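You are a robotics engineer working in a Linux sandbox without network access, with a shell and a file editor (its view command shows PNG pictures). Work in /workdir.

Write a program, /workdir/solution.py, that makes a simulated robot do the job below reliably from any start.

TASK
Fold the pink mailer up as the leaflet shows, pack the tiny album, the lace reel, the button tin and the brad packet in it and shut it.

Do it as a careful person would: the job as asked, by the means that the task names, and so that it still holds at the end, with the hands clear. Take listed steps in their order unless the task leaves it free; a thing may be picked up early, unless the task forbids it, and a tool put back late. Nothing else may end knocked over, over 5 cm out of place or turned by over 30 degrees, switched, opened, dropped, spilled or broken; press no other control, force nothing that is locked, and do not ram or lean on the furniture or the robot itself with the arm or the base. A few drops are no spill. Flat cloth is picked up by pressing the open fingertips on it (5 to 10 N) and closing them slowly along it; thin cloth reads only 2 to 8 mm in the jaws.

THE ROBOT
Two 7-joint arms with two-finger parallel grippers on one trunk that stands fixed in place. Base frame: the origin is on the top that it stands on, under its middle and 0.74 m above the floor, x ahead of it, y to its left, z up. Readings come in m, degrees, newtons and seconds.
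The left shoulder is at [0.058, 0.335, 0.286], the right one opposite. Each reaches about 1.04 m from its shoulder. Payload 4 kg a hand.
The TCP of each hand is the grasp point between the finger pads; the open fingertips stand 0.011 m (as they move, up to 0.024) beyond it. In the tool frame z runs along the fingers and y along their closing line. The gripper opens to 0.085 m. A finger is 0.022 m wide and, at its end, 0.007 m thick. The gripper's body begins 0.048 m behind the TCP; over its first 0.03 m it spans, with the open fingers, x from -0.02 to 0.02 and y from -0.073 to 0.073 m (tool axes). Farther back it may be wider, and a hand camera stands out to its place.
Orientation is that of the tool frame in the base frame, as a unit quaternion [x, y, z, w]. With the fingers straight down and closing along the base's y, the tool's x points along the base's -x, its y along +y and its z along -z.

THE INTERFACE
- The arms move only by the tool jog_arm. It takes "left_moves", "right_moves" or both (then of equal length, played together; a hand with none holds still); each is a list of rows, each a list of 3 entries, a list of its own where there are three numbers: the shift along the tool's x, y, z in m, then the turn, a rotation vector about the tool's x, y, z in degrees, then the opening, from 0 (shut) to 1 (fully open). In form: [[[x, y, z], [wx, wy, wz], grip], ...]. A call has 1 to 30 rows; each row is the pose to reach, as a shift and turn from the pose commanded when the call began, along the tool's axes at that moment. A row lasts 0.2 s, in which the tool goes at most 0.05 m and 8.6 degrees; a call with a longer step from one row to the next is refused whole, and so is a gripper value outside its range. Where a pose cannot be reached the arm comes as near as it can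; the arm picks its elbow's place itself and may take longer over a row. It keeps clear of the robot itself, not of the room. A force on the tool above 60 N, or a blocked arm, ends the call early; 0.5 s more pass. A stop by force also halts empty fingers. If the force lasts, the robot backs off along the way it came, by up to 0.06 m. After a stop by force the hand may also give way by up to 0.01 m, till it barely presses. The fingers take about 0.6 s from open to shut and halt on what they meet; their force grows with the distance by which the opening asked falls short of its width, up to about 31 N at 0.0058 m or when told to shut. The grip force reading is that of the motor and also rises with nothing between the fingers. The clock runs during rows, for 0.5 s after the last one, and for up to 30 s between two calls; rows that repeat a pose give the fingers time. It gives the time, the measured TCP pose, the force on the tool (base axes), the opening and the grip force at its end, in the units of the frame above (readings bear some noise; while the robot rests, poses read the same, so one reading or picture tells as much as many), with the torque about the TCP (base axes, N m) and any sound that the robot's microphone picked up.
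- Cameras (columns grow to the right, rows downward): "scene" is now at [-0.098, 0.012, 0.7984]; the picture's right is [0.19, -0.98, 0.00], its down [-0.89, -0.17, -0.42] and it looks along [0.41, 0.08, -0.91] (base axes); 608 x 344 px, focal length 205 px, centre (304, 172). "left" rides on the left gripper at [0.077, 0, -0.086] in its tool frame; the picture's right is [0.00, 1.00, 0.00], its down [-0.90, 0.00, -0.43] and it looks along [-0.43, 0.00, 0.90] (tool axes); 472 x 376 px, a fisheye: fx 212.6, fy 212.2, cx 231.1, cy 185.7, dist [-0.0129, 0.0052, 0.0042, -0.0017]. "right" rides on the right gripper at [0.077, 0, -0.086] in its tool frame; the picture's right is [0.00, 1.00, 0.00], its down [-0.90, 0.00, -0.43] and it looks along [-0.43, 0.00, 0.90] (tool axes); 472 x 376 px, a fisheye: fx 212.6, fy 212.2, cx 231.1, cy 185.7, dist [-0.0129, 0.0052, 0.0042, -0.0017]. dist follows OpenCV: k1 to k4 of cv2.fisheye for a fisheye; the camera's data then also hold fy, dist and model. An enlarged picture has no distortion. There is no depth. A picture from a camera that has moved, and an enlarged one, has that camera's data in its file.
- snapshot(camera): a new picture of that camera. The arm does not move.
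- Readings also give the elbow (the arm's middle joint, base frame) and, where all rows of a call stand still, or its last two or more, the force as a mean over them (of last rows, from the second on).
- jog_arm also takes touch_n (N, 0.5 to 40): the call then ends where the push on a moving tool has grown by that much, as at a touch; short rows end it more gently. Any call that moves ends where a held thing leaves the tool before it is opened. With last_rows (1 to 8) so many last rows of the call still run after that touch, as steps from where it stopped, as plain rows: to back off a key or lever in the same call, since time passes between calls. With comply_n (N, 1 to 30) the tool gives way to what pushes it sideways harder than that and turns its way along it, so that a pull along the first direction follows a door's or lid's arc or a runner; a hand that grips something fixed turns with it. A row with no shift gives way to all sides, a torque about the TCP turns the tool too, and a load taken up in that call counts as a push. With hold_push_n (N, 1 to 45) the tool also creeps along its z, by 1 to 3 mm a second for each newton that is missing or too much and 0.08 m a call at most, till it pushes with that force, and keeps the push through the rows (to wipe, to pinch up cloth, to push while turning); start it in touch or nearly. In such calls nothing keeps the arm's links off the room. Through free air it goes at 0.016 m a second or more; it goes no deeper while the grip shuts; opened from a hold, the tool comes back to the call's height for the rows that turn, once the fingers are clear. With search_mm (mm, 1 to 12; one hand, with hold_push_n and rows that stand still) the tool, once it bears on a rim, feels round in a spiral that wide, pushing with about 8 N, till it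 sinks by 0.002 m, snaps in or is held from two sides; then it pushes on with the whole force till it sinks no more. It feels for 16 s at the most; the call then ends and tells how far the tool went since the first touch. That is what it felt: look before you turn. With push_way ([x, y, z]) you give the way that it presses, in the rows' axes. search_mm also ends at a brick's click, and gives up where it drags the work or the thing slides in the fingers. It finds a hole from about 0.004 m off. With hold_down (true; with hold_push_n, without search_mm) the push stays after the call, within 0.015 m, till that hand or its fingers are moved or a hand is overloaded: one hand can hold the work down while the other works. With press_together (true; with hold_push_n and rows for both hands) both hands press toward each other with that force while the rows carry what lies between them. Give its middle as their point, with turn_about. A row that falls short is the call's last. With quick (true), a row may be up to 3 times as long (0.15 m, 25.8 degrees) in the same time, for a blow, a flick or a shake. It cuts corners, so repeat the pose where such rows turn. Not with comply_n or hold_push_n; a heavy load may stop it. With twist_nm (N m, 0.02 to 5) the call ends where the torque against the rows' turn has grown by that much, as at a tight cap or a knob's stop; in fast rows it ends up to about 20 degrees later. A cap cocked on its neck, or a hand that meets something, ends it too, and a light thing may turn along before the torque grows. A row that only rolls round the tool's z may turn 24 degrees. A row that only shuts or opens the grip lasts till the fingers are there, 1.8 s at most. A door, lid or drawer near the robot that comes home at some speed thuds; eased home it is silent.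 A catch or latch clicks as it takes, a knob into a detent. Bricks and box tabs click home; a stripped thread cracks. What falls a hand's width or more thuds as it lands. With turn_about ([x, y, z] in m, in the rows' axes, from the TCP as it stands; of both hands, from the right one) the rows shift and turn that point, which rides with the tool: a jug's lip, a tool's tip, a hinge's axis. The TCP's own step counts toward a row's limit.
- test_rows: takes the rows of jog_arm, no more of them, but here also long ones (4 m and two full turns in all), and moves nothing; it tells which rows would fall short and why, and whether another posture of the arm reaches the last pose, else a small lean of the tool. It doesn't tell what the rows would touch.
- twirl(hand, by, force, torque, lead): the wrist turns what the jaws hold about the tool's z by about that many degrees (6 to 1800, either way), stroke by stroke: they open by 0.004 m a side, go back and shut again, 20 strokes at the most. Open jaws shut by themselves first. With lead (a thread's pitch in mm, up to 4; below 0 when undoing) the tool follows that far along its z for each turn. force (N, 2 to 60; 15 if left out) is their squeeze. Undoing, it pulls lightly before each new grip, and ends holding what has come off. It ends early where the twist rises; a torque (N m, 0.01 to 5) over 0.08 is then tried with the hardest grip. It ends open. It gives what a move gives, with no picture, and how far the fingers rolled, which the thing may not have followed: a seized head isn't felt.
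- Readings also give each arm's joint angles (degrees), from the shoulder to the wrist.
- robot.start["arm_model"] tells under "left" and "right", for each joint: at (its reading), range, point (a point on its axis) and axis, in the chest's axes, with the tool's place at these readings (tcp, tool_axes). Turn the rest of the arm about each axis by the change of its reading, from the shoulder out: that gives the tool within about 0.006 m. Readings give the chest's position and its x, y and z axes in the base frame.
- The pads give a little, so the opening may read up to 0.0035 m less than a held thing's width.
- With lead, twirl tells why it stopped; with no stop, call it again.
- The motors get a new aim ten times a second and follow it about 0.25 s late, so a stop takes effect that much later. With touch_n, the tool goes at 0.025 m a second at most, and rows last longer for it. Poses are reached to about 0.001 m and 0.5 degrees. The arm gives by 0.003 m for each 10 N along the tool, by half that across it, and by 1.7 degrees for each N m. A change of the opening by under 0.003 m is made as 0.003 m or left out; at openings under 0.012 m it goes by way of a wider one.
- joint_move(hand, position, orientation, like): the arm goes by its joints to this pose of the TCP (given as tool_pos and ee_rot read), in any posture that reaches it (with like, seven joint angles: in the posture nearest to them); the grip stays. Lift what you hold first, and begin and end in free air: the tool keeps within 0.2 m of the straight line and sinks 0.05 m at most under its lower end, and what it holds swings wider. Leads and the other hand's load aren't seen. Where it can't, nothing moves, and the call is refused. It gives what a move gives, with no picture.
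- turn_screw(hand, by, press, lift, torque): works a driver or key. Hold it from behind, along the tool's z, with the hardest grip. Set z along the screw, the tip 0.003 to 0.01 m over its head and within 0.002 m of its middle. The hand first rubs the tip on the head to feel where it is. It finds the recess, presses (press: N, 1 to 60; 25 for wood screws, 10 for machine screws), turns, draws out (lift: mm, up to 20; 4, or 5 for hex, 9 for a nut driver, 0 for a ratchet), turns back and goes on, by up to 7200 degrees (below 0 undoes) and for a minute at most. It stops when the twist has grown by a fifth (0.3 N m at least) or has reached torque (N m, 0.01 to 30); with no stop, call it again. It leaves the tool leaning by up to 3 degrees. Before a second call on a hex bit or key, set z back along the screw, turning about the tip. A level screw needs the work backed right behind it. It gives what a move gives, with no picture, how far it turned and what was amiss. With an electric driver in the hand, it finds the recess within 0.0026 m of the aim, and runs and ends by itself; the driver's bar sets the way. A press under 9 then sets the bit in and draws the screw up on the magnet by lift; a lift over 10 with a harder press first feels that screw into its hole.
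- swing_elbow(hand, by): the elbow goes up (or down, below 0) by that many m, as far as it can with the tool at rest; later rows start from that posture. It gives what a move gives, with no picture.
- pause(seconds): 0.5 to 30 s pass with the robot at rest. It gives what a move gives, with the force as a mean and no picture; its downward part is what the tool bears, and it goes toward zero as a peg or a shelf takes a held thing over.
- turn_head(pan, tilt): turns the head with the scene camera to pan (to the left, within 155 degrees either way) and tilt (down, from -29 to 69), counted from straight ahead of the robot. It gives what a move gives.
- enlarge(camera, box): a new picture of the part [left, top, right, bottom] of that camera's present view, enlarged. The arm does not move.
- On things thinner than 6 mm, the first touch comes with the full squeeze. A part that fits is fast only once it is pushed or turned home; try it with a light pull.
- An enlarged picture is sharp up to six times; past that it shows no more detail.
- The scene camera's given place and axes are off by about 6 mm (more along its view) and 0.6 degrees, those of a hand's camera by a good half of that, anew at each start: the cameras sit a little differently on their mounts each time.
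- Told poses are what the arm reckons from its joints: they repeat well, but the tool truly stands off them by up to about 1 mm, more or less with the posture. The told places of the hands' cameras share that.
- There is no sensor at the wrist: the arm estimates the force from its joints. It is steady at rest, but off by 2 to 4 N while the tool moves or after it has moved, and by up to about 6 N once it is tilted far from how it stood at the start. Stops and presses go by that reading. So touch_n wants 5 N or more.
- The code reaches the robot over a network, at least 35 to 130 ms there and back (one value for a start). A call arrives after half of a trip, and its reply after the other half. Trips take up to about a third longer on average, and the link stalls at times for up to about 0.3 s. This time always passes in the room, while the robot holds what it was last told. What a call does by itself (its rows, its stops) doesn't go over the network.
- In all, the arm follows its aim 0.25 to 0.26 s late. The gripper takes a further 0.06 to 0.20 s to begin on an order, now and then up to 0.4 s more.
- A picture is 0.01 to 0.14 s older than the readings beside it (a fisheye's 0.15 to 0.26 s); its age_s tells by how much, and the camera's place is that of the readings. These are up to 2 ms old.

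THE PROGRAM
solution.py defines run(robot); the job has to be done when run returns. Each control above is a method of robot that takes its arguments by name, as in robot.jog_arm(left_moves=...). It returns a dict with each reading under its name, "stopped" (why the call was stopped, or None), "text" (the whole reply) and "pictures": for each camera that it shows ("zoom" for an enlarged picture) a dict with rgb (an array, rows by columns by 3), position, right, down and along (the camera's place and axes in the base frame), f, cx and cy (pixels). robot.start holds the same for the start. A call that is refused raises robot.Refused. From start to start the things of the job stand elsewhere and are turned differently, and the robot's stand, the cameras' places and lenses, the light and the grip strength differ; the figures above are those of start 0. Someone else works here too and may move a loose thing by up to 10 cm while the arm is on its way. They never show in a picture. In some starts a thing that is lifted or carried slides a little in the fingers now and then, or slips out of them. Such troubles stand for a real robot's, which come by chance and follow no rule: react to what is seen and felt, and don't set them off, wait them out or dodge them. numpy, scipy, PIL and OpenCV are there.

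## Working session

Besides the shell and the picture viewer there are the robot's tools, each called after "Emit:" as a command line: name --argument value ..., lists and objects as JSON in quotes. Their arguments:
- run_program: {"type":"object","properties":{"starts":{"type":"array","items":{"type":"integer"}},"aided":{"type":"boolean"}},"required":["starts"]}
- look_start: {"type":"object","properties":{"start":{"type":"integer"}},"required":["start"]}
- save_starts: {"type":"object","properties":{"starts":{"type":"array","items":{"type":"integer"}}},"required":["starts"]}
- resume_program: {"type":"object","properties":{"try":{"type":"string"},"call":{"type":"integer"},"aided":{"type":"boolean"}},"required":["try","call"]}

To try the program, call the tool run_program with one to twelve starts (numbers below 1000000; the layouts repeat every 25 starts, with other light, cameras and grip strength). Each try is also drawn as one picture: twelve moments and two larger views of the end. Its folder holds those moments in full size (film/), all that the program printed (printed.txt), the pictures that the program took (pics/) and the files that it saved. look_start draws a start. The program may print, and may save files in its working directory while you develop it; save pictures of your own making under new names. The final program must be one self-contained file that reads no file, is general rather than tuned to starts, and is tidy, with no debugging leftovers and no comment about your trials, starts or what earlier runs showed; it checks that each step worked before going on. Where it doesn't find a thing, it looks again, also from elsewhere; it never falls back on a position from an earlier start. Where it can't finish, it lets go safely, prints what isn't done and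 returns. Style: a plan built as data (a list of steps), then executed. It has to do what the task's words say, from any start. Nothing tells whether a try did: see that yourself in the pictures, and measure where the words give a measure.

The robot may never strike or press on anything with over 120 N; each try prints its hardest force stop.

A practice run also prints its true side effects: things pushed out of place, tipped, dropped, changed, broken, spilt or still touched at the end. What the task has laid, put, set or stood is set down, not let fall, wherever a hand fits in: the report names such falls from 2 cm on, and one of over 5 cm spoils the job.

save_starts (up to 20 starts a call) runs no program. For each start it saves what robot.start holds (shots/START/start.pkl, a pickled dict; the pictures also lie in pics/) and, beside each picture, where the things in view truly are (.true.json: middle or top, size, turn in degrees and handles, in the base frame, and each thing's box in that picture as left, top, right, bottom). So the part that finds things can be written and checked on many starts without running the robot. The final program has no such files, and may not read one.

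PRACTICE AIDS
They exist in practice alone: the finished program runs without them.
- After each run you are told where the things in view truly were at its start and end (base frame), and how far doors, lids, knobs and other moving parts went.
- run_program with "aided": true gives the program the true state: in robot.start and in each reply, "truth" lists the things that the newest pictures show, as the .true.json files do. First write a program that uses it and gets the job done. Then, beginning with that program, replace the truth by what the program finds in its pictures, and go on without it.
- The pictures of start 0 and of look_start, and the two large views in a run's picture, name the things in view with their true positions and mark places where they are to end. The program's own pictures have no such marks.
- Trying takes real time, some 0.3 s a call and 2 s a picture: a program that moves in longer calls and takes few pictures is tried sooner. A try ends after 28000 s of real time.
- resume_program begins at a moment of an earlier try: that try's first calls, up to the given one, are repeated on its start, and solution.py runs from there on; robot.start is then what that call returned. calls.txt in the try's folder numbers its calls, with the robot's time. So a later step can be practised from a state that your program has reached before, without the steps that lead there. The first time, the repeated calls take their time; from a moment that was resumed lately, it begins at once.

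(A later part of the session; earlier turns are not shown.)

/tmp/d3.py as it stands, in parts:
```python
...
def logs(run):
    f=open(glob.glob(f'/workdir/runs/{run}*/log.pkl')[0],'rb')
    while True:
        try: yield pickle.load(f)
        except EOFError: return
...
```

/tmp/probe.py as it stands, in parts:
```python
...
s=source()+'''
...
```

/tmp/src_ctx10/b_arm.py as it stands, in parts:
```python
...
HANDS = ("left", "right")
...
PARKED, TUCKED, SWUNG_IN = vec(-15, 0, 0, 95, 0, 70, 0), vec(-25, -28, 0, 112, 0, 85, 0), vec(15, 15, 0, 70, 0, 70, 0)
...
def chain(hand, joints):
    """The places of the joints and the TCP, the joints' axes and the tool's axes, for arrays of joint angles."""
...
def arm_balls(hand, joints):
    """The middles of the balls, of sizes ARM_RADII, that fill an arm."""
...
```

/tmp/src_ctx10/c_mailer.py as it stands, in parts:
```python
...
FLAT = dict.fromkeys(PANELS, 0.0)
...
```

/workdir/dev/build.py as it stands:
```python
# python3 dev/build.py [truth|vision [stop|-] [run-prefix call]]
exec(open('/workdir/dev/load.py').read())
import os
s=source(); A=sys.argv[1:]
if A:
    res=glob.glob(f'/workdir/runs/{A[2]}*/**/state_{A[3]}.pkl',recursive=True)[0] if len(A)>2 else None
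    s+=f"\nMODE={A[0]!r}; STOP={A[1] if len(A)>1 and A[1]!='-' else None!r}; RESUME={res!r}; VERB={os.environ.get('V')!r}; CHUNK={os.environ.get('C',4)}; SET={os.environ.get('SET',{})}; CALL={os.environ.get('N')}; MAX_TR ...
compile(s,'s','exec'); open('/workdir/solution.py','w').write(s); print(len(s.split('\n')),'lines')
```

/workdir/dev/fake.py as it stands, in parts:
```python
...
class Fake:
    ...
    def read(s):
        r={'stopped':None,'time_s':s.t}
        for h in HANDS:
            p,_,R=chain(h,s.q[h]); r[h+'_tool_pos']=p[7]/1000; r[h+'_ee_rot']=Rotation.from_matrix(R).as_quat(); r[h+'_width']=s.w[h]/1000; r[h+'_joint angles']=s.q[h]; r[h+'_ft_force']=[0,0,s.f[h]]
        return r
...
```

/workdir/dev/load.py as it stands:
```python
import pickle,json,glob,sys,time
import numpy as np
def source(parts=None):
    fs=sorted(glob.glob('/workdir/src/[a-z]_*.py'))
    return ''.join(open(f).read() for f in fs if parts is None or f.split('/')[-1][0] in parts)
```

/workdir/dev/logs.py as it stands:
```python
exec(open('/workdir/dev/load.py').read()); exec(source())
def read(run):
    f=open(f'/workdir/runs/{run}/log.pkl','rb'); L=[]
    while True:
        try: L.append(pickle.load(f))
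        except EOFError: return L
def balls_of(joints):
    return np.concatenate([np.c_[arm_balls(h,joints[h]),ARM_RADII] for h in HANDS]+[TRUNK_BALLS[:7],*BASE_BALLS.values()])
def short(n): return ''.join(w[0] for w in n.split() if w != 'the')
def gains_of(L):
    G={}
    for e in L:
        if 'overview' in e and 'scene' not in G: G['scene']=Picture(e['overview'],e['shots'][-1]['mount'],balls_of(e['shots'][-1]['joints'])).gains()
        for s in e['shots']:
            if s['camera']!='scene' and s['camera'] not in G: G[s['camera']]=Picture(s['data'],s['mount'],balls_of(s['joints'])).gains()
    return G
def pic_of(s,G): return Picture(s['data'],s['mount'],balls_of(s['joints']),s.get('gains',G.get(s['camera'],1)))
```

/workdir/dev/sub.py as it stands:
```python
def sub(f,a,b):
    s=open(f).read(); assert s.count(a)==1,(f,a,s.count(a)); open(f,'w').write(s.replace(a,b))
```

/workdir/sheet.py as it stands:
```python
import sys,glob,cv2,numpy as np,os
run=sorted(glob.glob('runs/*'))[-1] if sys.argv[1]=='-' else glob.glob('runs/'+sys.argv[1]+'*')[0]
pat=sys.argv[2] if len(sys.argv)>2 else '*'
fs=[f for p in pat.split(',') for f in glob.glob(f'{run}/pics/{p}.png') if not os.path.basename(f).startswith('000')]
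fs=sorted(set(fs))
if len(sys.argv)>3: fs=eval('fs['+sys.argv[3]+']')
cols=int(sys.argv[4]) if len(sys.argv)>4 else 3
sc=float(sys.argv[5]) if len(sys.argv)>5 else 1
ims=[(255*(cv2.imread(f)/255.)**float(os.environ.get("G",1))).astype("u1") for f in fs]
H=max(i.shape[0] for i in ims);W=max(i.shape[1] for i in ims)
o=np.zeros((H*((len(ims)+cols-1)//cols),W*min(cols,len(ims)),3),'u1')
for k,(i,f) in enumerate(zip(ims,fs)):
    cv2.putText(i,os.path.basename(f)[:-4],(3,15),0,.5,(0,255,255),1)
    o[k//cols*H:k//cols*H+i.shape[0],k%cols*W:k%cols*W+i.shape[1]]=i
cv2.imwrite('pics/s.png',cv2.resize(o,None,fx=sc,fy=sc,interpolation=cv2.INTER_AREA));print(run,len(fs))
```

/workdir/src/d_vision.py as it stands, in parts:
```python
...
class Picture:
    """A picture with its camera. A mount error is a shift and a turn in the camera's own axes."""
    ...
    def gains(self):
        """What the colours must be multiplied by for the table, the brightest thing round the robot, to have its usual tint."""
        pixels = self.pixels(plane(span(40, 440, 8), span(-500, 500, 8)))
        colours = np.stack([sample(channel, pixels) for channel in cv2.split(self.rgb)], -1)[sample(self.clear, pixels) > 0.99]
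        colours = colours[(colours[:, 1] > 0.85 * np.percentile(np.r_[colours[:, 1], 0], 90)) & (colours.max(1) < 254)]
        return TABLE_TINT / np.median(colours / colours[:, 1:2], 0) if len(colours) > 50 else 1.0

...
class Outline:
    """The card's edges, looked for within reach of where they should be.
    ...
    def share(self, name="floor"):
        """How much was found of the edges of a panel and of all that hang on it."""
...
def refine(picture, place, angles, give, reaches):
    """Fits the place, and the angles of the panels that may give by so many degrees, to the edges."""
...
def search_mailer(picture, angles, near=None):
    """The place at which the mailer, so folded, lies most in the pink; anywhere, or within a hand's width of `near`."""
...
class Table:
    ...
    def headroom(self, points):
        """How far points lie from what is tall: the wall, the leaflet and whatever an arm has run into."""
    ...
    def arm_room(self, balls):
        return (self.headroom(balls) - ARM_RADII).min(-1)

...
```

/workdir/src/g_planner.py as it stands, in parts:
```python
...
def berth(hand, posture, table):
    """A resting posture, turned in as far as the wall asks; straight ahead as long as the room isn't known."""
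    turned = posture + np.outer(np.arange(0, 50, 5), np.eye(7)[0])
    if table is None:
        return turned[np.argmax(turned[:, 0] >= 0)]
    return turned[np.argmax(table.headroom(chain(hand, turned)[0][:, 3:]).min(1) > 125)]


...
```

```bash
cd /workdir; python3 - <<'E'
exec(open('/workdir/dev/sub.py').read())
sub('src/g_planner.py',"return turned[np.argmax(table.headroom(chain(hand, turned)[0][:, 3:]).min(1) > 125)]","return turned[table.headroom(chain(hand, turned)[0][:, 5:]).min(1).clip(max=145).argmax()]")
E
OMP_NUM_THREADS=1 python3 dev/fake.py 18 | cut -c1-220; ls runs/093_start104/pics | head -30
```

```text
   !! fly left self 96 other 454 box -11 [ 20. -28.  -0. 112.   0.  85.  70.] DRAG r-1/0 a44 ['fly', 'park']
   !! fly left self 96 other 474 box -11 [  9.  18.   4.  99. -12.  65. -80.] hriwu:R25 ['fly', 'fly']
18 [254, -181, -27] edge 392 cpu 10+15 sim 610 flights 98 hfwu:R11 ffw:R54 
  DRAG l-1/0 a29 room 21 -> [341, -301, -130] lbw:R54 fbw:R21 
  DRAG r-1/22 a52 room 25 -> [441, -301, -80] flbei:L48 flfei:L43 frbei:R48 frfei:R25 hliwu:L89 rlsi:L39 
  DRAG r-1/0 a44 room 38 -> [420, -1, -100] hriwu:R25 rrsi:R25 album:R100/101 reel:R76/135 tin:R103/179 packet:R67/91 
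  DRAG r-1/0 a63 room 25 -> [440, -221, -100] bt:R32 flwi:L67 frwi:R14 sl:R32
000_left.json
000_left.png
000_right.json
000_right.png
000_scene.json
000_scene.png
005_scene.json
005_scene.png
006_zoom.json
006_zoom.png
007_zoom.json
007_zoom.png
008_zoom.json
008_zoom.png
009_zoom.json
009_zoom.png
010_zoom.json
010_zoom.png
011_zoom.json
011_zoom.png
012_zoom.json
012_zoom.png
013_zoom.json
013_zoom.png
014_zoom.json
014_zoom.png
015_zoom.json
015_zoom.png
016_zoom.json
016_zoom.png
```

```bash
cd /workdir; python3 - <<'E'
exec(open('/workdir/dev/sub.py').read())
sub('src/g_planner.py','''    """A resting posture, turned in as far as the wall asks; straight ahead as long as the room isn't known."""
    turned = posture + np.outer(np.arange(0, 50, 5), np.eye(7)[0])
    if table is None:
        return turned[np.argmax(turned[:, 0] >= 0)]
    return turned[table.headroom(chain(hand, turned)[0][:, 5:]).min(1).clip(max=145).argmax()]''','''    """A resting posture, turned in as far as tall things ask; straight ahead as long as these aren't known."""
    turned = np.array([np.r_[q[0] + a, q[1:]] for q in (posture, PARKED) for a in range(0, 50, 5)])
    if table is None:
        return turned[np.argmax(turned[:, 0] >= 0)]
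    rolled = turned[:, None] + np.outer(np.arange(0, 360, 45), np.eye(7)[6])
    return turned[table.arm_room(arm_balls(hand, rolled)).min(1).clip(max=35).argmax()]''')
E
OMP_NUM_THREADS=1 python3 dev/fake.py 18 | cut -c1-220; python3 sheet.py 093_start104 '0[0-2]*_[sz]*.png' '1:10' 3 0.7
```

```text
18 [254, -181, -27] edge 392 cpu 8+14 sim 608 flights 97 hfwu:R11 ffw:R54 
  DRAG l-1/0 a29 room 21 -> [341, -301, -130] lbw:R54 fbw:R21 
  DRAG r-1/22 a52 room 25 -> [441, -301, -80] flbei:L48 flfei:L43 frbei:R48 frfei:R25 hliwu:L89 rlsi:L39 
  DRAG r-1/0 a44 room 38 -> [420, -1, -100] hriwu:R25 rrsi:R25 album:R100/101 reel:R76/135 tin:R103/179 packet:R67/91 
  DRAG r-1/0 a63 room 25 -> [440, -221, -100] bt:R32 flwi:L67 frwi:R14 sl:R32Traceback (most recent call last):
  File "/workdir/sheet.py", line 10, in <module>
    H=max(i.shape[0] for i in ims);W=max(i.shape[1] for i in ims)
ValueError: max() iterable argument is empty
```

```bash
cd /workdir; cat sheet.py; python3 sheet.py 093_start104 '0[0-2]*_[sz]*' '1:10' 3 0.7
```

```text
import sys,glob,cv2,numpy as np,os
run=sorted(glob.glob('runs/*'))[-1] if sys.argv[1]=='-' else glob.glob('runs/'+sys.argv[1]+'*')[0]
pat=sys.argv[2] if len(sys.argv)>2 else '*'
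fs=[f for p in pat.split(',') for f in glob.glob(f'{run}/pics/{p}.png') if not os.path.basename(f).startswith('000')]
fs=sorted(set(fs))
if len(sys.argv)>3: fs=eval('fs['+sys.argv[3]+']')
cols=int(sys.argv[4]) if len(sys.argv)>4 else 3
sc=float(sys.argv[5]) if len(sys.argv)>5 else 1
ims=[(255*(cv2.imread(f)/255.)**float(os.environ.get("G",1))).astype("u1") for f in fs]
H=max(i.shape[0] for i in ims);W=max(i.shape[1] for i in ims)
o=np.zeros((H*((len(ims)+cols-1)//cols),W*min(cols,len(ims)),3),'u1')
for k,(i,f) in enumerate(zip(ims,fs)):
    cv2.putText(i,os.path.basename(f)[:-4],(3,15),0,.5,(0,255,255),1)
    o[k//cols*H:k//cols*H+i.shape[0],k%cols*W:k%cols*W+i.shape[1]]=i
cv2.imwrite('pics/s.png',cv2.resize(o,None,fx=sc,fy=sc,interpolation=cv2.INTER_AREA));print(run,len(fs))
runs/093_start104 9
```

View /workdir/pics/s.png

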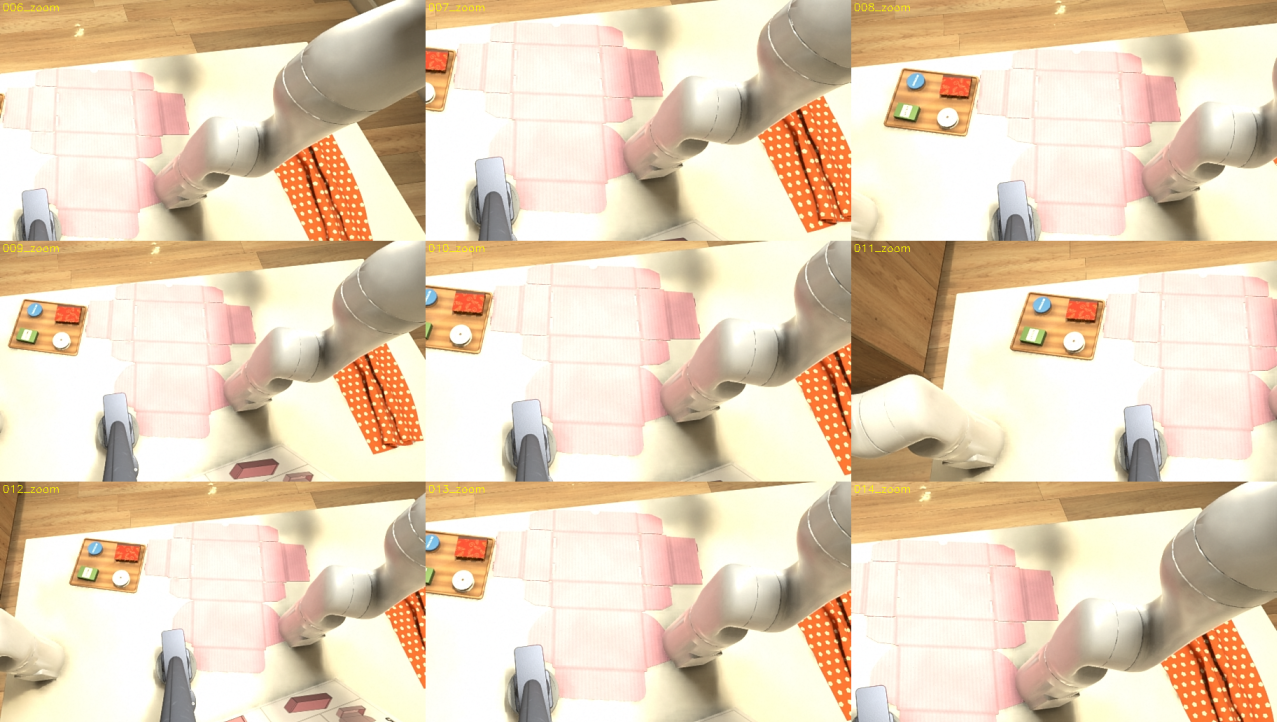

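```bash
cd /workdir; cat > dev/t104.py <<'E'
exec(open('/workdir/dev/logs.py').read())
def load(name,run='093_start104'):
    d=json.load(open(f'/workdir/runs/{run}/pics/{name}.json')); d['rgb']=cv2.imread(f'/workdir/runs/{run}/pics/{name}.png')[...,::-1].copy(); return d
B=balls_of({h:berth(h,PARKED,None) for h in HANDS})
g=Picture(load('005_scene'),np.zeros(6),B).gains(); print('gains',g)
ims=[]
for n in ('005_scene','010_zoom'):
    d=load(n); p=Picture(d,np.zeros(6),B,g); r=d['rgb'].astype(float)
    print(n,[r[y,x].tolist() for x,y in ((130,100),(160,100),(220,100),(300,100),(350,100),(250,250),(100,220),(380,40),(400,100),(340,310))])
    ims.append(np.vstack([np.uint8(np.clip((r-200)*4.6,0,255)),cv2.cvtColor(np.uint8(np.clip(p.pink*1500+60,0,255)),cv2.COLOR_GRAY2RGB)]))
    pl=search_mailer(p,FLAT); print(pl)
    pl=refine(p,pl,FLAT,{},(22,14,8))[0]; o=Outline(p,pl,FLAT,8); print(pl,o.share(),o.found.sum())
cv2.imwrite('pics/s.png',np.hstack(ims)[...,::-1])
E
python3 dev/t104.py
```

```text
gains [1.01156592 1.         1.03523941]
005_scene [[166.0, 123.0, 74.0], [160.0, 121.0, 76.0], [168.0, 127.0, 82.0], [227.0, 174.0, 108.0], [255.0, 219.0, 149.0], [255.0, 255.0, 255.0], [110.0, 78.0, 45.0], [184.0, 159.0, 120.0], [243.0, 198.0, 128.0], [255.0, 217.0, 199.0]]
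[ 172. -506.  290.]
[ 164.25246011 -515.65486466  288.87343976] 0.12727272727272726 18
010_zoom [[255.0, 252.0, 240.0], [255.0, 253.0, 241.0], [255.0, 253.0, 242.0], [255.0, 246.0, 235.0], [230.0, 167.0, 160.0], [254.0, 243.0, 232.0], [255.0, 255.0, 255.0], [180.0, 168.0, 139.0], [255.0, 255.0, 227.0], [242.0, 231.0, 197.0]]
[ 204. -234.  163.]
[ 206.12289417 -213.12129548  166.76093169] 0.3128491620111732 53
```

View /workdir/pics/s.png

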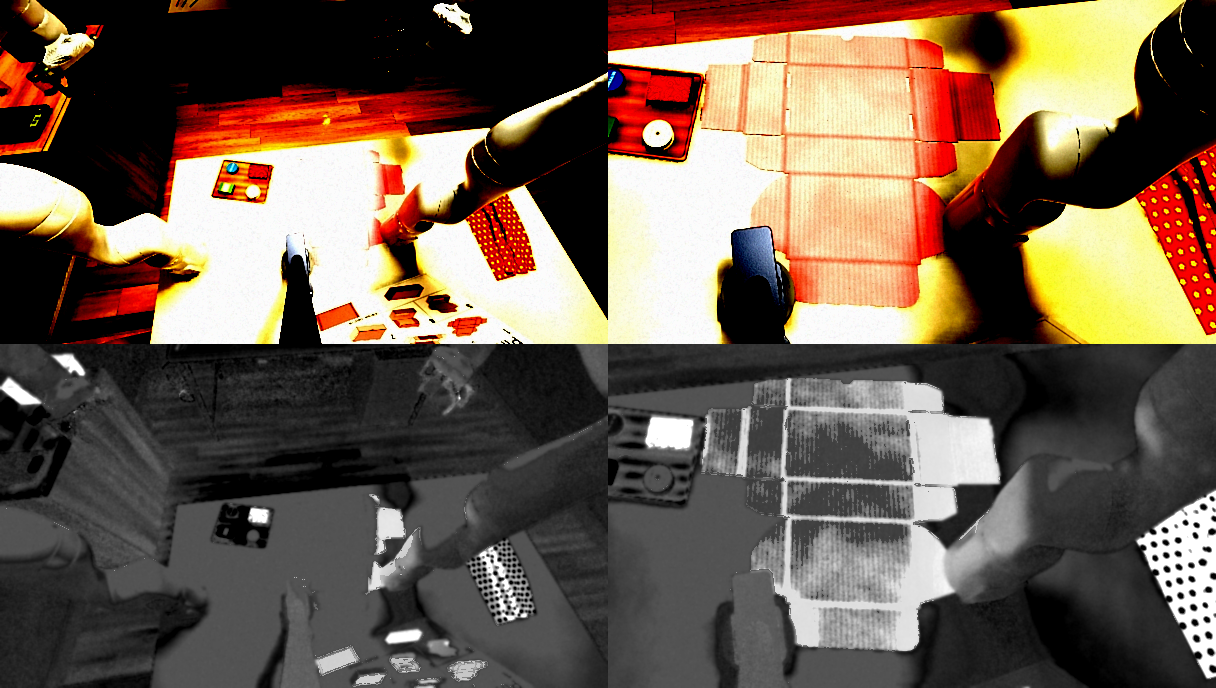

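```bash
cd /workdir; T=3 python3 dev/build.py vision
```

```text
2186 lines
```

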